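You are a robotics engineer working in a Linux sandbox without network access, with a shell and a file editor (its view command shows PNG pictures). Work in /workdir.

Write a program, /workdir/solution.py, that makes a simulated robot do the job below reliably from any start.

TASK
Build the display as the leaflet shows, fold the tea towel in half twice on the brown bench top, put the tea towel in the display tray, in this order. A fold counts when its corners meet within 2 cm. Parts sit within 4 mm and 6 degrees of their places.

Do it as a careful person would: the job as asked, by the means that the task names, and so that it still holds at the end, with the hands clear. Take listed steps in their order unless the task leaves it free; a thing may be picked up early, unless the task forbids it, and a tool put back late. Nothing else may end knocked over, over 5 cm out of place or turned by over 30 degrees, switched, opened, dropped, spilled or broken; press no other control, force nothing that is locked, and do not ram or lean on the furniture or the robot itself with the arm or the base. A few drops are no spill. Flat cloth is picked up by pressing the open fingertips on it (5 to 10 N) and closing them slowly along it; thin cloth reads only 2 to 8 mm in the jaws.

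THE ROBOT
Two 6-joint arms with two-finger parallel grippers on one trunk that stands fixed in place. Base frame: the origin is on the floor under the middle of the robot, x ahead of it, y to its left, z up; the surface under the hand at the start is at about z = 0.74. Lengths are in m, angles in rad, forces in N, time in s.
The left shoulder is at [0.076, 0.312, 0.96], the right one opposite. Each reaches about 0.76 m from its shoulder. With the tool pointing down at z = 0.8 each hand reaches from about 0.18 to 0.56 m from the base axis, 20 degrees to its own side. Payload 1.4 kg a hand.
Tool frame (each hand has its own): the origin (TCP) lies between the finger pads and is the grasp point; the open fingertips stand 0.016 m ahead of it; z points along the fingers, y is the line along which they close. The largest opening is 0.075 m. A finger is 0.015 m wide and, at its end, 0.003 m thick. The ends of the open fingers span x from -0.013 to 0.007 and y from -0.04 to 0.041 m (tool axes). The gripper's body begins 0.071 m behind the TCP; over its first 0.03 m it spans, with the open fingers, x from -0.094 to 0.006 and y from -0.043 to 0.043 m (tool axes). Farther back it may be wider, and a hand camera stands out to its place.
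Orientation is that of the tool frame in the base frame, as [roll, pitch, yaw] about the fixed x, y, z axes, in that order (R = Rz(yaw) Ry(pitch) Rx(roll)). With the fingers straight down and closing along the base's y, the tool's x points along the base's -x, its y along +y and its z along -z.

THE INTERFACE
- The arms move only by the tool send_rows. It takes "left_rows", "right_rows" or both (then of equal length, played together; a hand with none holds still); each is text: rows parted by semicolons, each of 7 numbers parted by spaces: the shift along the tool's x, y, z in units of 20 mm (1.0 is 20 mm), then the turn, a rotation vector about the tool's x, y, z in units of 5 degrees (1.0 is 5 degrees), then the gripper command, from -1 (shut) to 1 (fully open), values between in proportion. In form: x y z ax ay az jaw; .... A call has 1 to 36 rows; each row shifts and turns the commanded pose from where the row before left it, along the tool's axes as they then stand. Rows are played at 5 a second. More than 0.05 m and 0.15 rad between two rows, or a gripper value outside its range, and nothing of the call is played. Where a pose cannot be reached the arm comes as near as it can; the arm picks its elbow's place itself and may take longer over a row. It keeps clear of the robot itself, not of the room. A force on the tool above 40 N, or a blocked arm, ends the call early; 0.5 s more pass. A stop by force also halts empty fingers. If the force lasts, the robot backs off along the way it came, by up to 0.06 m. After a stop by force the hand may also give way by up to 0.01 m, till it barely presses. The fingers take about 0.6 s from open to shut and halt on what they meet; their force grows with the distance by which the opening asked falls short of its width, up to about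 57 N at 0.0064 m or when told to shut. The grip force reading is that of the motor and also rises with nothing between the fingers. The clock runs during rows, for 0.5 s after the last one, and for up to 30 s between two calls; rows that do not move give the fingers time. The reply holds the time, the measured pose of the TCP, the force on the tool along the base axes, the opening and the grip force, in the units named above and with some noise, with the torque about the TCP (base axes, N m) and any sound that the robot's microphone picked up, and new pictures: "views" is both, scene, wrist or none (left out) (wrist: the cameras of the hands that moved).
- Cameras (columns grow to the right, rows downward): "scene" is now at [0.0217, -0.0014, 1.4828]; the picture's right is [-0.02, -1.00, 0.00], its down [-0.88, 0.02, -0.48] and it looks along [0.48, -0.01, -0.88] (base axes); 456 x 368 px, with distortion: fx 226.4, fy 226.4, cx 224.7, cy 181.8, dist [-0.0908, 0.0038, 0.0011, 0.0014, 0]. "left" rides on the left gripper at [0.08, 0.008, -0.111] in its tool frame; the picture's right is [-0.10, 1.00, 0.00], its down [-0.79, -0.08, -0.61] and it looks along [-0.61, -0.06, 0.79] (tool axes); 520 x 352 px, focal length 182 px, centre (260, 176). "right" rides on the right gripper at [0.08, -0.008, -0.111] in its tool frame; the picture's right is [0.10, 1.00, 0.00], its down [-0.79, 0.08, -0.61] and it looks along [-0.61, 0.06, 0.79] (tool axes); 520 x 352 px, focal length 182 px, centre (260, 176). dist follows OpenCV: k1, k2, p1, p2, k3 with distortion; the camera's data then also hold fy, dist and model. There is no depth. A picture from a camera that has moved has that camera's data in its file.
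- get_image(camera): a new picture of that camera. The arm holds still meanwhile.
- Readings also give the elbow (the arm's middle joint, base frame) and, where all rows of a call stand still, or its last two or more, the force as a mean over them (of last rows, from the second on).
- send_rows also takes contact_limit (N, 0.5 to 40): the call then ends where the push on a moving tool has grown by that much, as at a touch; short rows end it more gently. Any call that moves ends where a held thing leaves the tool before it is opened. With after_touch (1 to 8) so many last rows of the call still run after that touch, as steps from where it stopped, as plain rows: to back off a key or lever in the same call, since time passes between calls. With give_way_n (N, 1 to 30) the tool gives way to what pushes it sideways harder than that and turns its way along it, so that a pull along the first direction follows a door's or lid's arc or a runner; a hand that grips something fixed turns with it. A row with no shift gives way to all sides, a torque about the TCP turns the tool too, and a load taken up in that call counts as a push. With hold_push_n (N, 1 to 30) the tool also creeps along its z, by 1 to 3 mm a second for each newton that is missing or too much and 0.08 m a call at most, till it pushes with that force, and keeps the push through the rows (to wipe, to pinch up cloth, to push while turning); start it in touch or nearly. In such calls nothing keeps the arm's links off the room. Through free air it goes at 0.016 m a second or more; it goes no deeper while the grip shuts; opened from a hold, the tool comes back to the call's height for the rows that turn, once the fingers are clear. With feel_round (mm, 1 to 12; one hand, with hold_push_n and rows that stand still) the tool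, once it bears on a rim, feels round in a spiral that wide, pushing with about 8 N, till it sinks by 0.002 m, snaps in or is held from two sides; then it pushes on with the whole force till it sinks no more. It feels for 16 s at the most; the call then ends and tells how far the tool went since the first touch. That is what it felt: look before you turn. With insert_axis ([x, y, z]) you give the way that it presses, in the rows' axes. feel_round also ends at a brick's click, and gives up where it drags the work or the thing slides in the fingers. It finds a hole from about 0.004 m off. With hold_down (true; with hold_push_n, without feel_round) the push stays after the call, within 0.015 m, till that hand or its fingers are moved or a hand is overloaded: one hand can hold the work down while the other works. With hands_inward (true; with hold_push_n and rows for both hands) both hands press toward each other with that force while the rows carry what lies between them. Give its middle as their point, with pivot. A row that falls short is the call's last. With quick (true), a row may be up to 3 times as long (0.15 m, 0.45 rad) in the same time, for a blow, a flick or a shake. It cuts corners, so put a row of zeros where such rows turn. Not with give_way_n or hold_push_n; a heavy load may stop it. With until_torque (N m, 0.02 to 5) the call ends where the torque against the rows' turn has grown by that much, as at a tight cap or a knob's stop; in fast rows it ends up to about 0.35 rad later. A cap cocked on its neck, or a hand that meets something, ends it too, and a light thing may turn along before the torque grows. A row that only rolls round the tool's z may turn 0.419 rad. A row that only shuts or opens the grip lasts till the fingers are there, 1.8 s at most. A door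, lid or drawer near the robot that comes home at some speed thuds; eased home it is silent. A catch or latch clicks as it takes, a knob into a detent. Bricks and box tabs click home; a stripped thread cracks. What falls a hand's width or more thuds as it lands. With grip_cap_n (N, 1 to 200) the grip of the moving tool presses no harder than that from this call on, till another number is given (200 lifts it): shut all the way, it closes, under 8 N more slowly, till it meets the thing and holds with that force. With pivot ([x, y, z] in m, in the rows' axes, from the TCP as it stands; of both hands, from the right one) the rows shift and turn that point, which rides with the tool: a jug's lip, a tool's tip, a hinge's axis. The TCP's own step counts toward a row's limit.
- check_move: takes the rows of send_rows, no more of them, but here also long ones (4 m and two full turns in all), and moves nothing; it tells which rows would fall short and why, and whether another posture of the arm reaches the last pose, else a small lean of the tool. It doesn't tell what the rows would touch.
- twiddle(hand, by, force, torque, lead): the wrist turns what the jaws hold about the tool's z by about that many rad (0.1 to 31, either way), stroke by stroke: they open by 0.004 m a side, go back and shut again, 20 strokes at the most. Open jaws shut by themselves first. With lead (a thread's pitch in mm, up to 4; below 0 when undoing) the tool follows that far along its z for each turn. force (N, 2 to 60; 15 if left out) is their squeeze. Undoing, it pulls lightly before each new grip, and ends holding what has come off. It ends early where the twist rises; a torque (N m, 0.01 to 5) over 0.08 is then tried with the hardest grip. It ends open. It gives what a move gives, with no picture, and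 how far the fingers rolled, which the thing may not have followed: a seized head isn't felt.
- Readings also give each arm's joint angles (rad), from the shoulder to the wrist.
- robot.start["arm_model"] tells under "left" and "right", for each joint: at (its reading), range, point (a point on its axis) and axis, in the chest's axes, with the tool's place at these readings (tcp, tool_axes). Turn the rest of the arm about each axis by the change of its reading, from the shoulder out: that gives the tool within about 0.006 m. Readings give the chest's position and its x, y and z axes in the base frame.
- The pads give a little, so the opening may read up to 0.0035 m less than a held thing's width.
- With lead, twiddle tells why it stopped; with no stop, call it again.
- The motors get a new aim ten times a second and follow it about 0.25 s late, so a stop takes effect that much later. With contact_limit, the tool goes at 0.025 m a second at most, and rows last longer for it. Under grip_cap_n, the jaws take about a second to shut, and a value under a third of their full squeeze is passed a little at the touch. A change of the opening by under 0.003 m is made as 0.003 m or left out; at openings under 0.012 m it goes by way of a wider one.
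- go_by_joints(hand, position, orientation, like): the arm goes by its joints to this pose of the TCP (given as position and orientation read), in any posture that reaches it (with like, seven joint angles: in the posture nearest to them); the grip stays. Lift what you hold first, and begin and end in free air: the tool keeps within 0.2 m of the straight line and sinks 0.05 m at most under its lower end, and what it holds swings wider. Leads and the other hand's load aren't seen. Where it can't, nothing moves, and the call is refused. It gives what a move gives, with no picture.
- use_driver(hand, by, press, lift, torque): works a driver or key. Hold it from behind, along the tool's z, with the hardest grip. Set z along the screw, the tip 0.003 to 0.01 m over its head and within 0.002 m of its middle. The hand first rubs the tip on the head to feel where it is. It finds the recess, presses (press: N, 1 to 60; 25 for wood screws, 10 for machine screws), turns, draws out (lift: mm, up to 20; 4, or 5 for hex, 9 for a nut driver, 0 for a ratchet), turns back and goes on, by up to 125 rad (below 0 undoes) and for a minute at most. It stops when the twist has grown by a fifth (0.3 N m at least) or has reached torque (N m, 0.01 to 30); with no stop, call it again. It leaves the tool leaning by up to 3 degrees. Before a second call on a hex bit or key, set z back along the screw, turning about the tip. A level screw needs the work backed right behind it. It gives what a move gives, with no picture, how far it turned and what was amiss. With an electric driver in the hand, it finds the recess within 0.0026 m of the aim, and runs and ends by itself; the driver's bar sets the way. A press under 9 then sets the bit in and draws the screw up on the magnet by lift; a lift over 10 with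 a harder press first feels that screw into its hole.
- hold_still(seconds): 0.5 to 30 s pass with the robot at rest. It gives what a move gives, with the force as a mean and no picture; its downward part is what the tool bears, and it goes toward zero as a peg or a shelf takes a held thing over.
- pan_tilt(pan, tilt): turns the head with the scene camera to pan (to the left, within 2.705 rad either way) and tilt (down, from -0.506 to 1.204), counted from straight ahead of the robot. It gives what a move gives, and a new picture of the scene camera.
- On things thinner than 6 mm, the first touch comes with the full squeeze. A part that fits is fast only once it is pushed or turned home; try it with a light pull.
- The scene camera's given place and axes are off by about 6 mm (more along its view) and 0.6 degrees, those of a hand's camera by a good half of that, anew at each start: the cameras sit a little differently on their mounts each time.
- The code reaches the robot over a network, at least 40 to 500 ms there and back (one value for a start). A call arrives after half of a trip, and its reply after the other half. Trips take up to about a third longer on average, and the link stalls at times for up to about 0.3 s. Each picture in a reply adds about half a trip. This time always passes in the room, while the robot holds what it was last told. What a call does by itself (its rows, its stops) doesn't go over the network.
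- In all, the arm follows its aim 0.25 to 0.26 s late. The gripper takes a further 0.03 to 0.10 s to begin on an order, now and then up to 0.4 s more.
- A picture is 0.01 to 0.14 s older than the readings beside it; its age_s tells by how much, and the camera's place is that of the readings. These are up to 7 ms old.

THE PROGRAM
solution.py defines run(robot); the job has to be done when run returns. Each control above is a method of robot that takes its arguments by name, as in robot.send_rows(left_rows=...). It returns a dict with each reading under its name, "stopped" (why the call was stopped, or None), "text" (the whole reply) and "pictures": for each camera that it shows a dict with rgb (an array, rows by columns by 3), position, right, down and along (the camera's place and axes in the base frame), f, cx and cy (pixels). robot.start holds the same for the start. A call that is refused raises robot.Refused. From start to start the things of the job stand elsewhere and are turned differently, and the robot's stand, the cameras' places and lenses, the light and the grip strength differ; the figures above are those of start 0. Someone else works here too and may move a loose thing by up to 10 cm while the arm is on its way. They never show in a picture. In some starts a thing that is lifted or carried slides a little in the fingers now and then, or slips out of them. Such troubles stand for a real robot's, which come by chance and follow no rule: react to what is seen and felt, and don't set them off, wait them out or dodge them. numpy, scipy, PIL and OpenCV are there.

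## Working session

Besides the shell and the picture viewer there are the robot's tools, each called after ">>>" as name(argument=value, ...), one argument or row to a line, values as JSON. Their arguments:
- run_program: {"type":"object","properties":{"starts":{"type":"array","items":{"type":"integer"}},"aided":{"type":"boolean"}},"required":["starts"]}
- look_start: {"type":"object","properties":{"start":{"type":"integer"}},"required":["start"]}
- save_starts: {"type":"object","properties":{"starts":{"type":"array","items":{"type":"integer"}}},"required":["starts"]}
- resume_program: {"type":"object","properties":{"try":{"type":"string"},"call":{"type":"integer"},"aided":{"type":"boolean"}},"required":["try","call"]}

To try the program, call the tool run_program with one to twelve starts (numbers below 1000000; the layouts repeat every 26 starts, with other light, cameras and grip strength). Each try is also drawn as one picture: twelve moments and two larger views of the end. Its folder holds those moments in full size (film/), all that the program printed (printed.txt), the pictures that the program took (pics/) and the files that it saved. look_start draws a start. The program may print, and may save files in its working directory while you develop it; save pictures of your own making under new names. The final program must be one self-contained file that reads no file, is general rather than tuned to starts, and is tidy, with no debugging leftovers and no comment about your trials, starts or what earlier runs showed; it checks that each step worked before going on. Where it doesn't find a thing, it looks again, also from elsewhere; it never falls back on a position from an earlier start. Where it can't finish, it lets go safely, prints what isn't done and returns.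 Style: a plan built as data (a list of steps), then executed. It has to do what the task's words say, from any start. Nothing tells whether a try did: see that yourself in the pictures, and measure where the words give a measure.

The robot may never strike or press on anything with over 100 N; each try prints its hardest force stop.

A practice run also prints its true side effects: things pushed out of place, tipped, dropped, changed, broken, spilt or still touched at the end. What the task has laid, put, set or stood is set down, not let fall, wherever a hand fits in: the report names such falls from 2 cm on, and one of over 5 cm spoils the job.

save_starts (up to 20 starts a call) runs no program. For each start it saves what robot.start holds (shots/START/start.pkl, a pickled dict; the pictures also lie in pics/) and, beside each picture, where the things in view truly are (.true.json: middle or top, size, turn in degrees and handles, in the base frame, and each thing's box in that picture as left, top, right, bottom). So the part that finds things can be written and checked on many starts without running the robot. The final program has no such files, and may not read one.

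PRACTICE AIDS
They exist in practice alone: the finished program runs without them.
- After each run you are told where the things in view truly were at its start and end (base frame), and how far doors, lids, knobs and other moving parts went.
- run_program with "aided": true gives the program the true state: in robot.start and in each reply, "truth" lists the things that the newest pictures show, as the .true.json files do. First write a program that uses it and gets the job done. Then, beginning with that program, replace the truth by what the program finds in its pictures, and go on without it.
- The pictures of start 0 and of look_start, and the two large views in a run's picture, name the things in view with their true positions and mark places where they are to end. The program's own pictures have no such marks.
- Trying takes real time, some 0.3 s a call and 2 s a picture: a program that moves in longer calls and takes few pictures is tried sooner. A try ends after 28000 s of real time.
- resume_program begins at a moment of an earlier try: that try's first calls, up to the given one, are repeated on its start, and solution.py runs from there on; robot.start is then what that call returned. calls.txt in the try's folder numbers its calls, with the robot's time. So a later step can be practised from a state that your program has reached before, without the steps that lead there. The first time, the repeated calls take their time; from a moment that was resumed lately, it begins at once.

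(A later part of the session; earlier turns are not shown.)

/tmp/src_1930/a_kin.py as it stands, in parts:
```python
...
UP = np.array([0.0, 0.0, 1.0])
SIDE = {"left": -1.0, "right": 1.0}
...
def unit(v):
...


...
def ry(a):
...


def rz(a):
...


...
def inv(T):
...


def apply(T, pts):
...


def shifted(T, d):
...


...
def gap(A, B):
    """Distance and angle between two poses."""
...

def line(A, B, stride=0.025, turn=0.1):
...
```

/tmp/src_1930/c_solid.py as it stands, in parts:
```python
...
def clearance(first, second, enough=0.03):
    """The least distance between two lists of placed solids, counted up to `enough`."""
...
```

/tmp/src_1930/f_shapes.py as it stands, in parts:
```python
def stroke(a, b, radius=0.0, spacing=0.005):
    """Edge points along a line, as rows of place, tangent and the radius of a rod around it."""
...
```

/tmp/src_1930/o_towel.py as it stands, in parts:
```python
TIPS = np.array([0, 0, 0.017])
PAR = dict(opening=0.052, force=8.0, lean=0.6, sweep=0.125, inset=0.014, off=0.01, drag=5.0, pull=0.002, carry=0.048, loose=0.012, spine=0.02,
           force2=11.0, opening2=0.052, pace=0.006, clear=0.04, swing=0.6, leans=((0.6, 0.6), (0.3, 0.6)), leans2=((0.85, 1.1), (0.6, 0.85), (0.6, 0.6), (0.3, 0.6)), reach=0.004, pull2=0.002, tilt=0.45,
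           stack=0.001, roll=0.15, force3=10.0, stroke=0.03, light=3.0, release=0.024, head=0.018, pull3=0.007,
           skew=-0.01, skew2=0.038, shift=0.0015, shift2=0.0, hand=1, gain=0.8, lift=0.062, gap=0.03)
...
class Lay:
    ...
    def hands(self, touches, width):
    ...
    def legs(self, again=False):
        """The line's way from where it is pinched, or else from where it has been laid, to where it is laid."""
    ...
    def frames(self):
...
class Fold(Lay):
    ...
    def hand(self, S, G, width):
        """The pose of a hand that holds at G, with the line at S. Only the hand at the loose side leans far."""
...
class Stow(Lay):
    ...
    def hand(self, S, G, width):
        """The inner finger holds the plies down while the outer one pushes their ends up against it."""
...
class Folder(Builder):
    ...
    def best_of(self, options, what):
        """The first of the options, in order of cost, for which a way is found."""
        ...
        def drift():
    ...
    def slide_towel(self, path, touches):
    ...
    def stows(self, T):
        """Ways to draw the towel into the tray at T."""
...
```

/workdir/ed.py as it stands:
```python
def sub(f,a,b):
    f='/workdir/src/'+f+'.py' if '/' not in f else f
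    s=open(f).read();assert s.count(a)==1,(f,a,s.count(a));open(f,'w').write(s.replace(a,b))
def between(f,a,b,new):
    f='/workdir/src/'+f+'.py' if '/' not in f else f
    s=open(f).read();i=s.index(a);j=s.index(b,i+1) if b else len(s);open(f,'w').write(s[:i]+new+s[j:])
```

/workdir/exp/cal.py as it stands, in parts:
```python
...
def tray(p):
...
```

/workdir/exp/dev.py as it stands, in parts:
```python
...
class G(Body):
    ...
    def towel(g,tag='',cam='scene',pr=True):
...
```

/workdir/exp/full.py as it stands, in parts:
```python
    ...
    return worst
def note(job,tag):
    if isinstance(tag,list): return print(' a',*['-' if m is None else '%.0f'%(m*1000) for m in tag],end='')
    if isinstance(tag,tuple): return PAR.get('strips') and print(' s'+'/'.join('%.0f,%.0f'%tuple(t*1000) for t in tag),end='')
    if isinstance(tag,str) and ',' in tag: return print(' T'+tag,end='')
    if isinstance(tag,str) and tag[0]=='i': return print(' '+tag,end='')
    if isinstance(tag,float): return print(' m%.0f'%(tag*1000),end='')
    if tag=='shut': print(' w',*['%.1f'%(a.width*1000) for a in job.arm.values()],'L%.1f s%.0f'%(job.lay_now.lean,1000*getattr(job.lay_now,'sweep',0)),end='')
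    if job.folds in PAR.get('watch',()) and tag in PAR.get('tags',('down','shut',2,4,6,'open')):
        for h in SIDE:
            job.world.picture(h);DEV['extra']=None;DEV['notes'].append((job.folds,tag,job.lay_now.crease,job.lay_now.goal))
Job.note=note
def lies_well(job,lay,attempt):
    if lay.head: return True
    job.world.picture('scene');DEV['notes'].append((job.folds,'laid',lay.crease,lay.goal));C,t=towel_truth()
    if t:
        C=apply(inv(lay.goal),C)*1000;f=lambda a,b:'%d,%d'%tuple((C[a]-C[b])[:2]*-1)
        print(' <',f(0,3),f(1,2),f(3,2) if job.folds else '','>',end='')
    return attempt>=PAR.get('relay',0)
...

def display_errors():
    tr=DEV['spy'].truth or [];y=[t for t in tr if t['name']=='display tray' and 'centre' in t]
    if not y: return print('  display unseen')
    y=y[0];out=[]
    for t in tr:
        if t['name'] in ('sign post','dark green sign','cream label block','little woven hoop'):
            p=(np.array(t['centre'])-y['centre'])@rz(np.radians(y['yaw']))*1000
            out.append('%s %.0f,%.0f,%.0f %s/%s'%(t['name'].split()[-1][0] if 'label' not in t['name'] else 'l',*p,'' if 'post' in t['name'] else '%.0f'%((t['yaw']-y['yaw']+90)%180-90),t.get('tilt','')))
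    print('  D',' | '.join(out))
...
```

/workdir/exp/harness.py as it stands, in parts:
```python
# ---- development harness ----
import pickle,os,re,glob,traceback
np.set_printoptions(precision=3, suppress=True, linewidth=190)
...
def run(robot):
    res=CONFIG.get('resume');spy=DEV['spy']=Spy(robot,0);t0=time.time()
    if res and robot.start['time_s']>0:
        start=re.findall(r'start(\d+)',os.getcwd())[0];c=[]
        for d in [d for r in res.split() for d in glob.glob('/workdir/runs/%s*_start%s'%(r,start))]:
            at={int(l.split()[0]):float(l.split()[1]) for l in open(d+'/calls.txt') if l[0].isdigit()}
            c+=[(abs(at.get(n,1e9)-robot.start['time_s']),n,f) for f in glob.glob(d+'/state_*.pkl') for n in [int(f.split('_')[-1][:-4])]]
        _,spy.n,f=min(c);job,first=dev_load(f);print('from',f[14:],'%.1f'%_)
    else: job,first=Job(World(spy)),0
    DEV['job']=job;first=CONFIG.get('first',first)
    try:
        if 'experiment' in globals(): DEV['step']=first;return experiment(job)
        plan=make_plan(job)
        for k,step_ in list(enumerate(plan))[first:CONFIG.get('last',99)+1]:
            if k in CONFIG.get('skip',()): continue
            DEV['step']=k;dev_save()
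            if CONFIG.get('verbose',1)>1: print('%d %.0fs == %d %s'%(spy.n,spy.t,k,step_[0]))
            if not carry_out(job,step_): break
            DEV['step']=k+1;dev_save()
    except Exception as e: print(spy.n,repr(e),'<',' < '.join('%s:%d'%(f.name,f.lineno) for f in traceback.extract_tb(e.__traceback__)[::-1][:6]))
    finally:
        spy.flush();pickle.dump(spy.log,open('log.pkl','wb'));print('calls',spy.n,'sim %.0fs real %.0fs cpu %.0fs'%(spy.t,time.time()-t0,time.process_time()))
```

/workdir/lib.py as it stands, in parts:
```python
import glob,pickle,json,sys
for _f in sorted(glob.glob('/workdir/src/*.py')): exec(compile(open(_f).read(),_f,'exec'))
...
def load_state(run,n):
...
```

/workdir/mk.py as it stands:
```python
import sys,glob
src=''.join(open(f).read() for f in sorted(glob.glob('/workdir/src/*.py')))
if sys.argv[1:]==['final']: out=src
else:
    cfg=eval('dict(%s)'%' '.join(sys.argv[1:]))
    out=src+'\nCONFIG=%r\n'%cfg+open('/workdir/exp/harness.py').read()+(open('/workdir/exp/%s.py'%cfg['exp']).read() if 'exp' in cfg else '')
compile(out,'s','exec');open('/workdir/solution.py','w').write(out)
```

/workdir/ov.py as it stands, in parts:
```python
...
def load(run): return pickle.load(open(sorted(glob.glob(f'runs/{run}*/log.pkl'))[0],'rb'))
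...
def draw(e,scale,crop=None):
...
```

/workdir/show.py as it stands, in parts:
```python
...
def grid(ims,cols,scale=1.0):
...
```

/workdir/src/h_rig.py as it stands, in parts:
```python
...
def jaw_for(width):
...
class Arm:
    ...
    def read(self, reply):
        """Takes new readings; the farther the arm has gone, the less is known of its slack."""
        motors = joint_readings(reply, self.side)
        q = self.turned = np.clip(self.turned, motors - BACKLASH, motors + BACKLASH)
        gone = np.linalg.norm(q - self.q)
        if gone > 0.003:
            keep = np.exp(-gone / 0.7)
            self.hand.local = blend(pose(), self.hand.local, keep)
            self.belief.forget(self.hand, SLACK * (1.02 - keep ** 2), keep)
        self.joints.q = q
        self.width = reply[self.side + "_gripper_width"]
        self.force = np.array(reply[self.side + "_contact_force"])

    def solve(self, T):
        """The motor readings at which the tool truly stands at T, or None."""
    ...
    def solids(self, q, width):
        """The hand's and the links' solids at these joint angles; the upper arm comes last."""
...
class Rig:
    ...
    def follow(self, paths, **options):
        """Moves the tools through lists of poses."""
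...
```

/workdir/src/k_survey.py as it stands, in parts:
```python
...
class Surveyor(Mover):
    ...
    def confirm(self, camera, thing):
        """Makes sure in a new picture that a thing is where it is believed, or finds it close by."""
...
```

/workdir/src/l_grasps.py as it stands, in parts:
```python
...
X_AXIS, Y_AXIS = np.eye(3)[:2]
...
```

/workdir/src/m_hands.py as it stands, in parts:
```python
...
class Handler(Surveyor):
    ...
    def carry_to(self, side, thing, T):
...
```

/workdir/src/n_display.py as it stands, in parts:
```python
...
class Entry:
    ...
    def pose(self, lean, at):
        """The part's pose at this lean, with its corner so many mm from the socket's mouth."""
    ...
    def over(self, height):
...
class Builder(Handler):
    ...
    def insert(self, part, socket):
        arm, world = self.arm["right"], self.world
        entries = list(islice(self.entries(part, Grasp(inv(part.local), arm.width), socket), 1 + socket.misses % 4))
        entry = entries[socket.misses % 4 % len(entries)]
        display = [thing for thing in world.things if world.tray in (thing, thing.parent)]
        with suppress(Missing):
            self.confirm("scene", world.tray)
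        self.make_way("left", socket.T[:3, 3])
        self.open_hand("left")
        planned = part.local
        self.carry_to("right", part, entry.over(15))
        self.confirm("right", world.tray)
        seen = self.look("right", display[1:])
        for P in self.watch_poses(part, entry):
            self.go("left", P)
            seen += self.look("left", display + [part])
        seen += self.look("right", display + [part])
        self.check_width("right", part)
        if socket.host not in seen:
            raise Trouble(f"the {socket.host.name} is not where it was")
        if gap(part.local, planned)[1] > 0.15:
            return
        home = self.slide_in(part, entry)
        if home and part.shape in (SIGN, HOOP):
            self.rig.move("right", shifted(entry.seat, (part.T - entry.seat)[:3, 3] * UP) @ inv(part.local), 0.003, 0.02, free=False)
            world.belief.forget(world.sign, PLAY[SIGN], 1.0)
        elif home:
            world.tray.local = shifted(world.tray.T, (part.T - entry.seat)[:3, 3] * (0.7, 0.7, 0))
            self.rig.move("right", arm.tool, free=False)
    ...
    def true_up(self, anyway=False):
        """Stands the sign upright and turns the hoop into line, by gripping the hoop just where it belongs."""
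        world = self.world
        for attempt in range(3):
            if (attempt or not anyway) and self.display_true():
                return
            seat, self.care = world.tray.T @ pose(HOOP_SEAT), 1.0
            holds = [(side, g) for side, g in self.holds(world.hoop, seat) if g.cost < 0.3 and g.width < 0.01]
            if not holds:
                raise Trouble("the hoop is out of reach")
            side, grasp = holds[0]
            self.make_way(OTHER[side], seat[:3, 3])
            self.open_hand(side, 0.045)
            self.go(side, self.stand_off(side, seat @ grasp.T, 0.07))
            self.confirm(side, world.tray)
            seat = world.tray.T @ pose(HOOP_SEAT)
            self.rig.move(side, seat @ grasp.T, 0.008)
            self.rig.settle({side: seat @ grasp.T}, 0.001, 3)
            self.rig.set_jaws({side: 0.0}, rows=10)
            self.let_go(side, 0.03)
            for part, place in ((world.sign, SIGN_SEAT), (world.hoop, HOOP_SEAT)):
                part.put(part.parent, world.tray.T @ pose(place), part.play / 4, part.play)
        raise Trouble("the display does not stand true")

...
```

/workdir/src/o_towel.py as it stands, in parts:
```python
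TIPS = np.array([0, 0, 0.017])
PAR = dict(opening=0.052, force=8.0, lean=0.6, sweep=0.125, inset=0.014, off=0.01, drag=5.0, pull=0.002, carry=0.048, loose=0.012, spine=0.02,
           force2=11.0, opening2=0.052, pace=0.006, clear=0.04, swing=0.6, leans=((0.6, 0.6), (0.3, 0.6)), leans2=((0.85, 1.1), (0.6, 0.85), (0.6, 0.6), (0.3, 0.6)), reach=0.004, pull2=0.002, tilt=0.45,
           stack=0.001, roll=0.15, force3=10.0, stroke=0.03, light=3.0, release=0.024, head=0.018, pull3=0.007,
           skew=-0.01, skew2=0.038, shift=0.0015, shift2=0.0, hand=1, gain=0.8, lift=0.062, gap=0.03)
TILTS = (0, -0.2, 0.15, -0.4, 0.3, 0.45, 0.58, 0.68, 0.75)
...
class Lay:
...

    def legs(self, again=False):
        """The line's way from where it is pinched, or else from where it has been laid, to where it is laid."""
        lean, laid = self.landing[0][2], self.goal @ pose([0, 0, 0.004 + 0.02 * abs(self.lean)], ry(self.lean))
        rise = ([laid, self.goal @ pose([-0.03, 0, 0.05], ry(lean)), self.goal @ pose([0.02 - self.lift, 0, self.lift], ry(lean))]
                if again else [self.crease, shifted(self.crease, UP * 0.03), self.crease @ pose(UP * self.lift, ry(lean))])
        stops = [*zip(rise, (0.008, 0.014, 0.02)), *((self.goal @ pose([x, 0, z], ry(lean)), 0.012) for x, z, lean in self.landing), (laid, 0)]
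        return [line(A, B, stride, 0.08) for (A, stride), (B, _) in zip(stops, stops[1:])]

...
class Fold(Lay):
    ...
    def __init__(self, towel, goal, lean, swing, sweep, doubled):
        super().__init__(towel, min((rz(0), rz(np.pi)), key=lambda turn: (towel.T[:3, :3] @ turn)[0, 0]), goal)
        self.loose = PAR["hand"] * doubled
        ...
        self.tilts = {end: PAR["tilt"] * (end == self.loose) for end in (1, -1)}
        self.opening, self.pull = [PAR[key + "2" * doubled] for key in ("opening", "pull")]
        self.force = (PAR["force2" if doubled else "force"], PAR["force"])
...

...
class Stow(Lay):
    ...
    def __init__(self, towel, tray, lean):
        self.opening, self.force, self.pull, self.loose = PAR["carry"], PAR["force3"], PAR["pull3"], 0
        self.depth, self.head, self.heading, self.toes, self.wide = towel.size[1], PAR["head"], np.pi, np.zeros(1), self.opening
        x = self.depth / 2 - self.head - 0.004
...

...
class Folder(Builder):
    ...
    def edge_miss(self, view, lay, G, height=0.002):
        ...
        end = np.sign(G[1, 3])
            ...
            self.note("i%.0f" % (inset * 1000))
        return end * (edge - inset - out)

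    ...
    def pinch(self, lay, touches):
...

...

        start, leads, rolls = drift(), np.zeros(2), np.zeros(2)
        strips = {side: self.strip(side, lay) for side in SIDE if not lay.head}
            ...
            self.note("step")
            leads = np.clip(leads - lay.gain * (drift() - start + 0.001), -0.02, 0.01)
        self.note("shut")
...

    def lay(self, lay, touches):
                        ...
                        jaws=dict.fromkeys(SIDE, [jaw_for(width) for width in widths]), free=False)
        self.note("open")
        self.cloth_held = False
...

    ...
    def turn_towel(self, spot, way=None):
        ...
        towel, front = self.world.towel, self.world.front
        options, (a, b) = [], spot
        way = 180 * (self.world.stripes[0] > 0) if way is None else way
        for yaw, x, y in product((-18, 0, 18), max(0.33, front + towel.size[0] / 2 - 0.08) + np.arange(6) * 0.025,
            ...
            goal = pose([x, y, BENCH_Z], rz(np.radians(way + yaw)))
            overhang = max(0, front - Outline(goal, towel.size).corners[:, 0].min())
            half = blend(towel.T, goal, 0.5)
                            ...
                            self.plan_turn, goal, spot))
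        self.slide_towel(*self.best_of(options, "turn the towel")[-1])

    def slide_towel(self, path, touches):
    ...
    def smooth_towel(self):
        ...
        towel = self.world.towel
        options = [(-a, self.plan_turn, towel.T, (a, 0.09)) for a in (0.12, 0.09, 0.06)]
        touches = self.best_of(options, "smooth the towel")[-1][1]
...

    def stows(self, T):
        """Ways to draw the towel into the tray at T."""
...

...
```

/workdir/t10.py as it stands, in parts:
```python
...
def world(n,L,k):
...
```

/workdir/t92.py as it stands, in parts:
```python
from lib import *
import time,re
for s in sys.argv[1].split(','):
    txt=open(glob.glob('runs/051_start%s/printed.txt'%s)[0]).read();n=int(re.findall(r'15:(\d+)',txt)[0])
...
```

```bash
cd /workdir; cat > /tmp/e2.py <<'E'
import sys;sys.path.insert(0,'/workdir')
from ed import *
sub('a_kin',"import time\nfrom functools","from contextlib import suppress\nfrom functools")
sub('exp/harness.py' if 0 else '/workdir/exp/harness.py',"import pickle,os","import time,pickle,os")
sub('/workdir/lib.py',"import glob,","import time,glob,")
sub('n_display','''        planned = part.local
        self.carry_to("right", part, entry.over(15))
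        self.confirm("right", world.tray)
''','''        self.carry_to("right", part, entry.over(15))
        with suppress(Missing):
            self.confirm("right", world.tray)
''')
sub('n_display',"if gap(part.local, planned)[1] > 0.15:","if np.dot(gap(part.T, entry.over(15)), (1, 0.1)) > 0.035:")
E
python3 /tmp/e2.py; grep -E "^(29[6-9]|3[0-2][0-9]) " runs/053_start189/texts.txt | sed 's/[a-z]* joints allow[^|]*|//g; s/[a-z]*_mean force[^|]*|//g;s/_contact_force//g;s/_gripper_width/w/g;s/time_s[^|]*|//' | cut -c1-290 | grep -v get_im; ls runs/053_start189/state*; tail -32 runs/053_start189/calls.txt | cut -c1-120 | head -5
```

```text
296 send_rows  left: [4.1, -2.0, 0.5] | leftw: 0.0475 | right: [6.7, 1.9, -0.9] | rightw: 0.0482 |  right joints allow a turn about the tool's z of: [1.571, -0.349]
297 send_rows  left: [-1.3, 1.0, 2.7] | leftw: 0.0475 | right: [1.0, -1.0, 3.4] | rightw: 0.0482 |  right joints allow a turn about the tool's z of: [1.571, -0.524]
298 send_rows  left: [-3.5, 0.8, 13.2] |  leftw: 0.0475 | right: [-0.6, -1.7, 16.1] |  rightw: 0.0482 |  right joints allow a turn about the tool's z of: [1.571, -0.524]
299 send_rows  left: [-1.8, 2.2, 12.4] |  leftw: 0.0409 | right: [-3.9, -3.6, 14.0] |  rightw: 0.042 |  right joints allow a turn about the tool's z of: [1.571, -0.524]
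300 send_rows  left: [-0.3, 0.3, 4.6] | leftw: 0.0354 | right: [0.1, -1.0, 3.8] | rightw: 0.0352 |   stopped in row 2 (left hand): the held thing left the tool; the commanded pose is now the measured one
301 send_rows  left: [4.2, 1.5, 14.9] |  leftw: 0.0354 | right: [-2.7, -3.6, 15.0] |  rightw: 0.035 |  right joints allow a turn about the tool's z of: [1.571, 0.0]
302 send_rows  left: [-1.4, 4.4, 14.7] |  leftw: 0.0301 | right: [-4.1, -4.2, 13.0] |  rightw: 0.0293 |  right joints allow a turn about the tool's z of: [1.571, 0.0]
303 send_rows  left: [0.4, 0.1, 4.8] | leftw: 0.0238 | right: [0.8, -0.2, 4.3] | rightw: 0.0233 |   stops so far: 1 | stopped in row 1 (left hand): the arm was blocked (arm near the other arm); the commanded pose is now the measured one
304 send_rows  left: [-6.0, 6.2, 6.0] | leftw: 0.0235 | left hand out of reach, approached as far as the arm can: row 1 (row 1: the arm would meet the other arm; short by 0.003 m and 0.0 rad) | right: [-1.4, -1.4, 6.3] | rightw: 0.0233 |   stops so far: 1
305 send_rows  left: [-4.4, 5.0, 5.8] | leftw: 0.0209 | left hand out of reach, approached as far as the arm can: row 1 (row 1: the arm would meet the other arm; short by 0.032 m and 0.07 rad) | right: [-0.1, -0.2, 6.3] | rightw: 0.0205 | right hand out of reach, approached as far as the a
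306 send_rows  left: [-3.3, 3.0, 6.9] | leftw: 0.0095 | left hand out of reach, approached as far as the arm can: row 1 (row 1: the arm would meet the other arm; short by 0.03 m and 0.105 rad) | right: [-3.5, -4.2, 14.4] | rightw: 0.0092 |   stops so far: 1
307 send_rows  left: [-5.4, 4.9, 5.9] | leftw: 0.0037 | left hand out of reach, approached as far as the arm can: row 1 (row 1: the arm would meet the other arm; short by 0.027 m and 0.087 rad) | right: [3.7, -0.2, 15.6] | rightw: 0.0031 | right hand out of reach, approached as far as the 
310 send_rows  left: [1.3, 0.7, 0.0] | leftw: 0.0035 | right: [3.0, 0.4, 3.0] | rightw: 0.0031 |   stops so far: 1
311 send_rows  left: [-5.4, 1.9, 0.3] | leftw: 0.0035 | right: [-7.5, -1.9, 0.4] | rightw: 0.0031 |   stops so far: 1
312 send_rows  left: [6.0, -2.0, -0.8] | leftw: 0.0035 | right: [5.7, 1.5, -1.4] | rightw: 0.0031 |   stops so far: 1
315 send_rows  left: [4.4, -2.3, -1.5] | leftw: 0.0035 | right: [5.5, 0.9, -1.9] | rightw: 0.0031 |   stops so far: 1
316 send_rows  left: [8.5, 2.2, 7.9] | leftw: 0.0035 | right: [8.3, -4.1, 7.6] | rightw: 0.0031 |   stops so far: 1
317 send_rows  left: [9.7, 4.4, 15.4] | leftw: 0.0035 | right: [9.7, -6.1, 14.7] | rightw: 0.0031 |   stops so far: 1
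318 send_rows  left: [2.2, 0.2, -0.5] | leftw: 0.0178 | right: [2.7, -2.3, 3.8] | rightw: 0.018 |   stops so far: 2 | stopped in row 3 (left hand): the arm was blocked (arm near the other arm); the commanded pose is now the measured one
321 send_rows  left: [0.0, -1.4, -1.9] | leftw: 0.0444 | right: [-1.8, 1.2, -2.0] | rightw: 0.0451 |   stops so far: 2
322 go_by_joints  left: [-0.2, 1.0, -0.6] | leftw: 0.0444 | right: [-0.7, -0.5, -1.7] | rightw: 0.0451 | stops so far: 2
323 send_rows  left: [0.9, 0.7, 2.0] | leftw: 0.0444 | right: [-0.3, 0.2, -1.5] | rightw: 0.0451 |  stops so far: 2
324 go_by_joints  left: [2.4, 1.4, 1.5] | leftw: 0.0444 | right: [0.3, 0.0, 0.0] | rightw: 0.0451 | stops so far: 2
325 send_rows  left: [2.2, 1.2, 1.7] | leftw: 0.0444 | right: [2.4, -2.5, 1.5] | rightw: 0.0451 |  stops so far: 2
327 pan_tilt  left: [1.3, 1.3, 1.4] | leftw: 0.0444 | right: [2.4, -1.6, 2.1] | rightw: 0.0451 | stops so far: 2
runs/053_start189/state_0.pkl
runs/053_start189/state_145.pkl
runs/053_start189/state_159.pkl
runs/053_start189/state_16.pkl
runs/053_start189/state_224.pkl
runs/053_start189/state_238.pkl
runs/053_start189/state_26.pkl
runs/053_start189/state_282.pkl
runs/053_start189/state_326.pkl
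runs/053_start189/state_5.pkl
runs/053_start189/state_6.pkl
runs/053_start189/state_64.pkl
runs/053_start189/state_78.pkl
runs/053_start189/state_92.pkl
296 569.3 s send_rows
297 570.8 s send_rows
298 572.6 s send_rows
299 573.8 s send_rows
300 575.4 s send_rows
```

```bash
cd /workdir; cat > t105.py <<'E'
from lib import *
import re
for d in sorted(glob.glob('runs/053_start*')):
    txt=open(d+'/printed.txt').read();n=int(re.findall(r'19:(\d+)',txt)[0])
    job,_=load_state(d[5:],n);w=job.world
    lay,t=job.best_of(job.stows(w.tray.T),'x');out=[]
    for width in (0.048,0.036,0.024,0.012,0.003):
        P=lay.hands(t,width);S=[a.solids(a.solve(P[h]),width) for h,a in job.arm.items()];out.append(clearance(*S,0.1)*1000)
    for width in (0.003,0.012,0.024):
        P={h:lay.hand(lay.frames()[-1],G,width) for h,G in t.items()};S=[a.solids(a.solve(P[h]),width) for h,a in job.arm.items()];out.append(clearance(*S,0.1)*1000)
    print(d[-3:],np.round(w.towel.size,3),job.care,np.round(out),[round(float(np.arcsin(G[0,2])),2) for G in t.values()],lay.lean,np.round(lay.crease[:2,3],2))
E
python3 t105.py
```

```text
156 [0.241 0.172] 1.0 [60. 50. 43. 47. 64. 38. 28. 26.] [-0.3, -0.3] -0.35 [0.51 0.  ]
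158 [0.234 0.177] 1.0 [60. 49. 42. 46. 63. 35. 19. 16.] [-0.15, -0.3] -0.2 [ 0.52 -0.  ]
161 [0.245 0.171] 1.0 [73. 63. 55. 59. 77. 43. 29. 24.] [-0.15, -0.15] -0.2 [0.51 0.  ]
166 [0.235 0.166] 1.0 [58. 48. 41. 44. 61. 33. 20. 17.] [-0.15, -0.15] -0.35 [0.49 0.01]
168 [0.23  0.166] 1.0 [47. 37. 34. 36. 51. 39. 28. 26.] [-0.3, -0.15] -0.5 [0.49 0.  ]
175 [0.238 0.172] 1.0 [63. 53. 45. 49. 66. 39. 27. 25.] [-0.15, -0.15] -0.2 [ 0.5 -0. ]
183 [0.236 0.168] 1.0 [53. 43. 39. 40. 57. 39. 28. 26.] [-0.3, -0.3] -0.2 [ 0.52 -0.01]
186 [0.235 0.166] 1.0 [52. 41. 37. 38. 55. 36. 26. 24.] [-0.15, -0.15] -0.2 [ 0.5  -0.01]
189 [0.235 0.16 ] 1.0 [60. 49. 41. 45. 62. 32. 22. 19.] [-0.15, -0.0] -0.2 [0.49 0.01]
196 [0.24 0.17] 1.0 [71. 60. 53. 56. 73. 43. 29. 24.] [-0.15, -0.0] -0.2 [0.5  0.01]
202 [0.236 0.17 ] 1.0 [61. 51. 43. 47. 64. 36. 19. 15.] [-0.15, -0.15] -0.35 [0.49 0.01]
207 [0.239 0.169] 1.0 [66. 56. 49. 53. 70. 34. 23. 20.] [-0.3, -0.3] -0.2 [ 0.52 -0.  ]
```

```bash
cd /workdir; cat > t106.py <<'E'
from ov import *
os.environ['RAW']='1';ims=[]
import re
for r in sys.argv[1].split(','):
    L=load(r);txt=open(glob.glob('runs/%s*/printed.txt'%r)[0]).read()
    a=int(re.findall(r'17:(\d+)',txt)[0]);b=int(re.findall(r'19:(\d+)',txt)[0])
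    s=[e for e in L if e['cam']=='scene']
    S=[[e for e in s if e['n']>=a][0],[e for e in s if e['n']>=b][0],s[-1]]
    H=[[e for e in L if e['cam']==c and e['n']>b][0] for c in ('left','right')]
    ims+=[draw(e,1.6,(145,120,305,250)) for e in S[:2]]+[draw(e,0.64,(60,27,460,352)) for e in H]+[draw(S[2],1.6,(145,140,305,270))]
cv2.imwrite('v/a.png',grid(ims,5,1))
E
python3 t106.py 053_start189,053_start156,053_start158,053_start168,053_start202,053_start207
```

```text
(no output)
```

View /workdir/v/a.png

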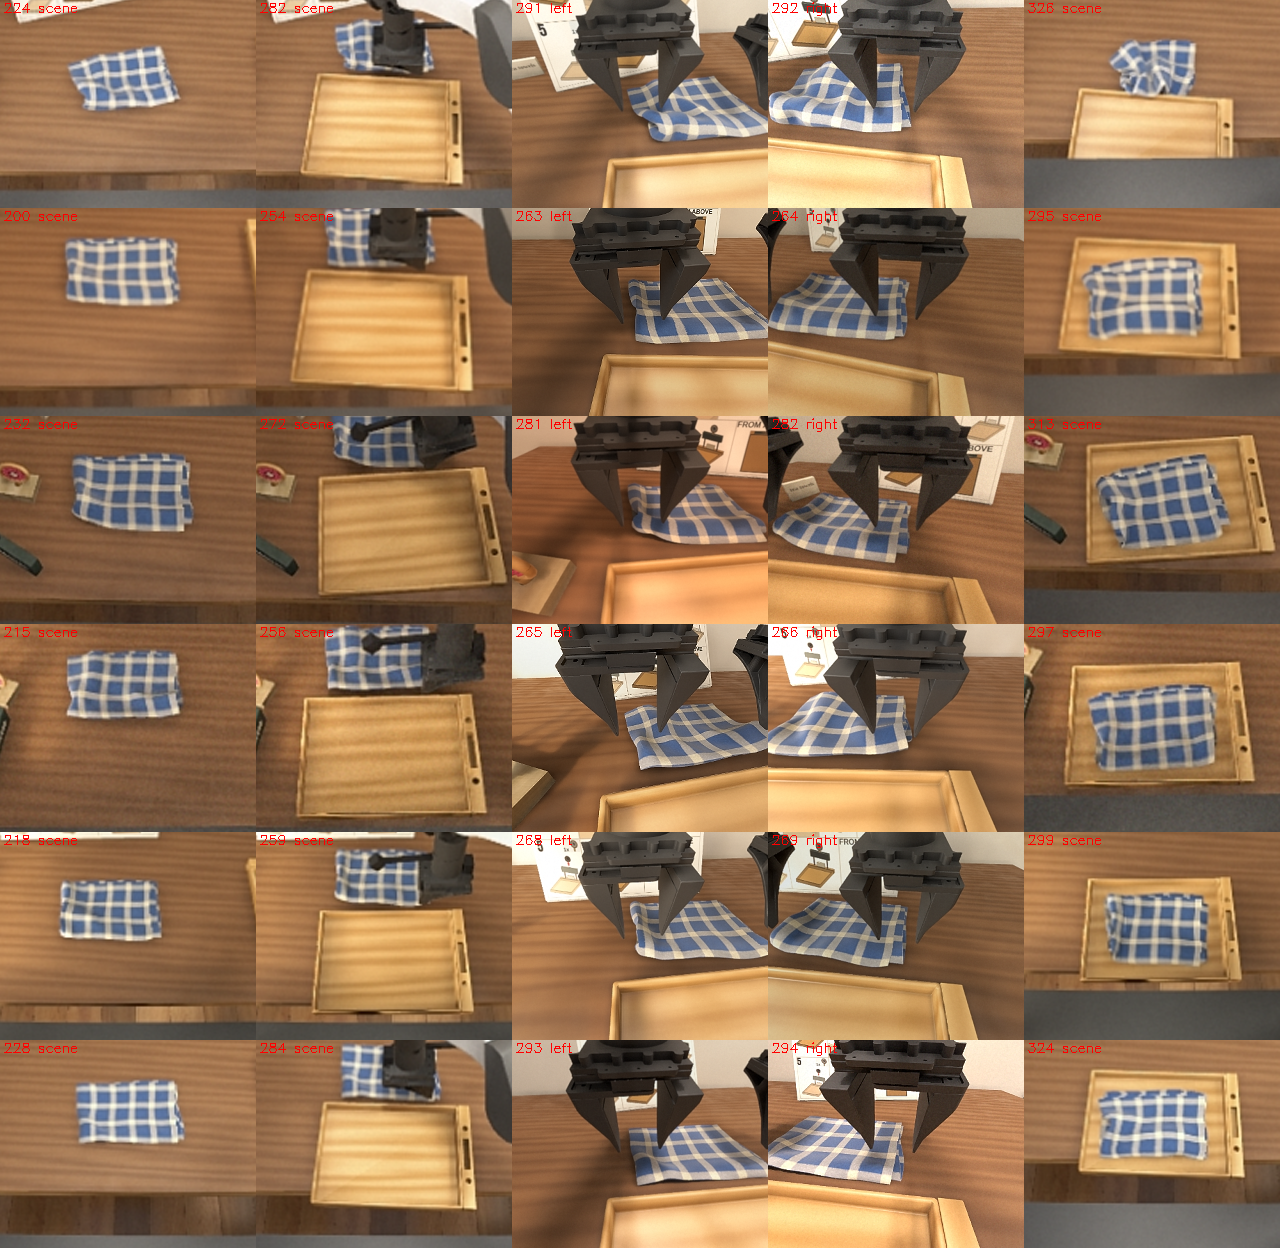

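```bash
cd /workdir; cat > /tmp/e3.py <<'E'
import sys;sys.path.insert(0,'/workdir')
from ed import *
sub('o_towel',"spine=0.02,","spine=0.013, tension=0.008, tension2=0.0, over=0.0,")
sub('o_towel',"reach=0.004","reach=0.0015")
sub('o_towel',"skew2=0.038, shift=0.0015, shift2=0.0","skew2=0.065, shift=0.0015, shift2=-0.003")
between('o_towel',"    def legs(self","        return [line(A, B",'''    def legs(self):
        """The line's way from where it is pinched to where it is laid."""
        stops = [(self.crease, 0.008), (shifted(self.crease, UP * 0.03), 0.014),
                 (self.crease @ pose(UP * self.lift, ry(self.landing[0][2])), 0.02),
                 *((self.goal @ pose([x, 0, z], ry(lean)), 0.012) for x, z, lean in self.landing),
                 (self.goal @ pose([0, 0, 0.004 + 0.02 * abs(self.lean)], ry(self.lean)), 0)]
''')
sub('o_towel','''self.opening, self.pull = [PAR[key + "2" * doubled] for key in ("opening", "pull")]''','''self.opening, self.pull, self.tension = [PAR[key + "2" * doubled] for key in ("opening", "pull", "tension")]
        self.give, self.inmost = 0.0, 0.03''')
sub('o_towel','''        self.depth, self.head, self.heading, self.toes, self.wide = towel''','''        self.tension, self.give, self.inmost = 0.0, 0.5, 0.008
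        self.depth, self.head, self.heading, self.toes, self.wide = towel''')
sub('o_towel',"        return end * (edge - inset - out)","        return end * max(edge - inset - out, -lay.inmost)")
sub('o_towel',"start, leads, rolls = drift(), np.zeros(2), np.zeros(2)","start, leads, rolls = drift(), np.full(2, lay.tension), np.zeros(2)")
sub('o_towel',"leads - lay.gain * (drift() - start + 0.001), -0.02, 0.01)","leads - lay.gain * (drift() - start + 0.001), -0.02, 0.015)")
between('o_towel',"        for attempt in range(3):\n            for k, leg","        self.note(\"open\")",'''        for k, leg in enumerate(lay.legs()):
            self.rig.follow({side: [lay.hand(S, G, 0.0) for S in leg] for side, G in grips.items()}, free=False)
            self.note(k)
        widths = np.linspace(0, lay.release, 5)[[1, 2, 3, 4, 4, 4]]
        self.rig.follow({side: [lay.hand(leg[-1], shifted(G, Y_AXIS * lay.give * width * np.sign(G[1, 3])), 0.0) for width in widths]
                         for side, G in grips.items()}, jaws=dict.fromkeys(SIDE, [jaw_for(width) for width in widths]), free=False)
''')
between('o_towel',"    def lies_well","    def note(","")
sub('o_towel','''        self.slide_towel(*self.best_of(options, "turn the towel")[-1])
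''','''        path, touches = self.best_of(options, "turn the towel")[-1]
        back = int(PAR["over"] * (not self.folds))
        self.slide_towel(path + path[-2:-2 - back:-1], touches)
''')
between('o_towel',"        options = [(-a, self.plan_turn, towel.T","    def stows(",'''        options = [(-a, self.plan_turn, towel.T, (a, 0.11)) for a in (0.14, 0.11, 0.08)]
        touches = self.best_of(options, "smooth the towel")[-1][1]
        self.stroke({side: [towel.T @ shifted(G, unit(apply(G, TIPS) * (1, 1, 0)) * out) for out in np.linspace(-PAR["stroke"], 0, 7)]
                     for side, G in touches.items()}, PAR["light"])

''')
between('/workdir/exp/full.py',"def lies_well","def display_errors","")
sub('/workdir/exp/full.py',"    if tag=='shut':","    if tag=='step' and PAR.get('drift'): print(' d'+'/'.join('%.0f'%(1000*abs(apply(inv(job.lay_now.crease)@a.tool,TIPS)[1])) for a in job.arm.values()),end='')\n    if tag=='shut':")
E
python3 /tmp/e3.py; cat dt2.sh; sh dt2.sh "0 3" "1 6" 2>&1 | tail
```

```text
(OMP_NUM_THREADS=1 python3 t30.py $1 > /tmp/a.txt & OMP_NUM_THREADS=1 python3 t30.py $2 > /tmp/b.txt; wait); cat /tmp/a.txt /tmp/b.txt
0 | d | l0 r17[0.44 0.  ] 180 oh8/3 j4 | | [0.33 0.  ] -0 l17 r26 L0.6 s125 | l17 r0[0.43 0.  ] 0 oh0/-3 j1 | [0.42 0.  ] -0 l26 r26 L0.8 s125 | l26 r33[0.58 0.  ] 90 oh-18/-26 j11 | d d | [0.29 0.  ] -0 l9 r17 L-0.2 s0 7s
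3 | d | l11 r0[0.34 0.01] -180 oh16/8 j11 | | [0.27 0.  ] -0 l9 r9 L0.3 s95 | l17 r0[0.38 0.  ] 0 oh0/-3 j0 | [0.33 0.  ] -0 l9 r26 L0.6 s95 | l0 r9[0.49 0.  ] 90 oh-14/-22 j11 | d d | [0.2 0. ] -0 l0 r9 L-0.7 s0 9s
1 | d | l39 r17[0.44 0.  ] -180 oh10/8 j7 | | [0.32 0.  ] -0 l17 r17 L0.6 s125 | l26 r0[0.44 0.  ] 0 oh5/1 j0 | [0.41 0.  ] -0 l26 r26 L0.8 s125 | l26 r33[0.59 0.  ] 90 oh-12/-22 j11 | d d | [0.31 0.  ] -0 l17 r26 L-0.2 s0 6s
6 | d | l26 r0[0.35 0.07] 162 oh13/11 j20 | | [0.27 0.  ] -0 l17 r0 L0.3 s125 | l9 r0[0.38 0.  ] 0 oh0/-3 j0 | [0.33 0.  ] -0 l9 r26 L0.6 s125 | l17 r26[0.53 0.  ] 90 oh-14/-26 j11 | d d | [0.25 0.  ] -0 l9 r0 L-0.3 s0 14s
```

```bash
cd /workdir; cat > /tmp/e4.py <<'E'
import sys;sys.path.insert(0,'/workdir')
from ed import *
sub('o_towel','''            overhang = max(''','''            goal = goal @ pose(R=rz(0.06 * back * np.sign((inv(towel.T) @ goal)[1, 0])))
            overhang = max(''')
sub('o_towel','''        back = int(PAR["over"] * (not self.folds))
''','')
sub('o_towel','''        options, (a, b) = [], spot
''','''        options, (a, b), back = [], spot, int(PAR["over"] * (not self.folds))
''')
E
python3 /tmp/e4.py; P="over=3" sh dt2.sh "0 3" "1 6" 2>&1 | tail -4; python3 mk.py "exp='full',verbose=0,acts='',skip=(4,5,6,7,8,9,10,20),last=16,par=[dict(drift=1),dict(over=3,drift=1)]"
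```

```text
0 | d | l0 r0[0.44 0.  ] 172 oh8/5 j4 | | [0.33 0.  ] -0 l17 r26 L0.6 s125 | l17 r0[0.43 0.  ] 0 oh0/-3 j1 | [0.42 0.  ] -0 l26 r26 L0.8 s125 | l26 r33[0.58 0.  ] 90 oh-18/-26 j11 | d d | [0.29 0.  ] -0 l9 r17 L-0.2 s0 7s
3 | d | l0 r0[0.35 0.01] 172 oh16/9 j11 | | [0.27 0.  ] -0 l9 r9 L0.3 s95 | l17 r0[0.38 0.  ] 0 oh0/-3 j0 | [0.33 0.  ] -0 l9 r26 L0.6 s95 | l0 r9[0.49 0.  ] 90 oh-14/-22 j11 | d d | [0.2 0. ] -0 l0 r9 L-0.7 s0 10s
1 | d | l43 r0[0.44 0.  ] 172 oh11/10 j7 | | [0.32 0.  ] -0 l17 r17 L0.6 s125 | l26 r0[0.44 0.  ] 0 oh5/1 j0 | [0.41 0.  ] -0 l26 r26 L0.8 s125 | l26 r33[0.59 0.  ] 90 oh-12/-22 j11 | d d | [0.31 0.  ] -0 l17 r26 L-0.2 s0 5s
6 | d | FAIL Trouble('no way to turn the towel')best_of < best < turn_towel < dry 22s
```

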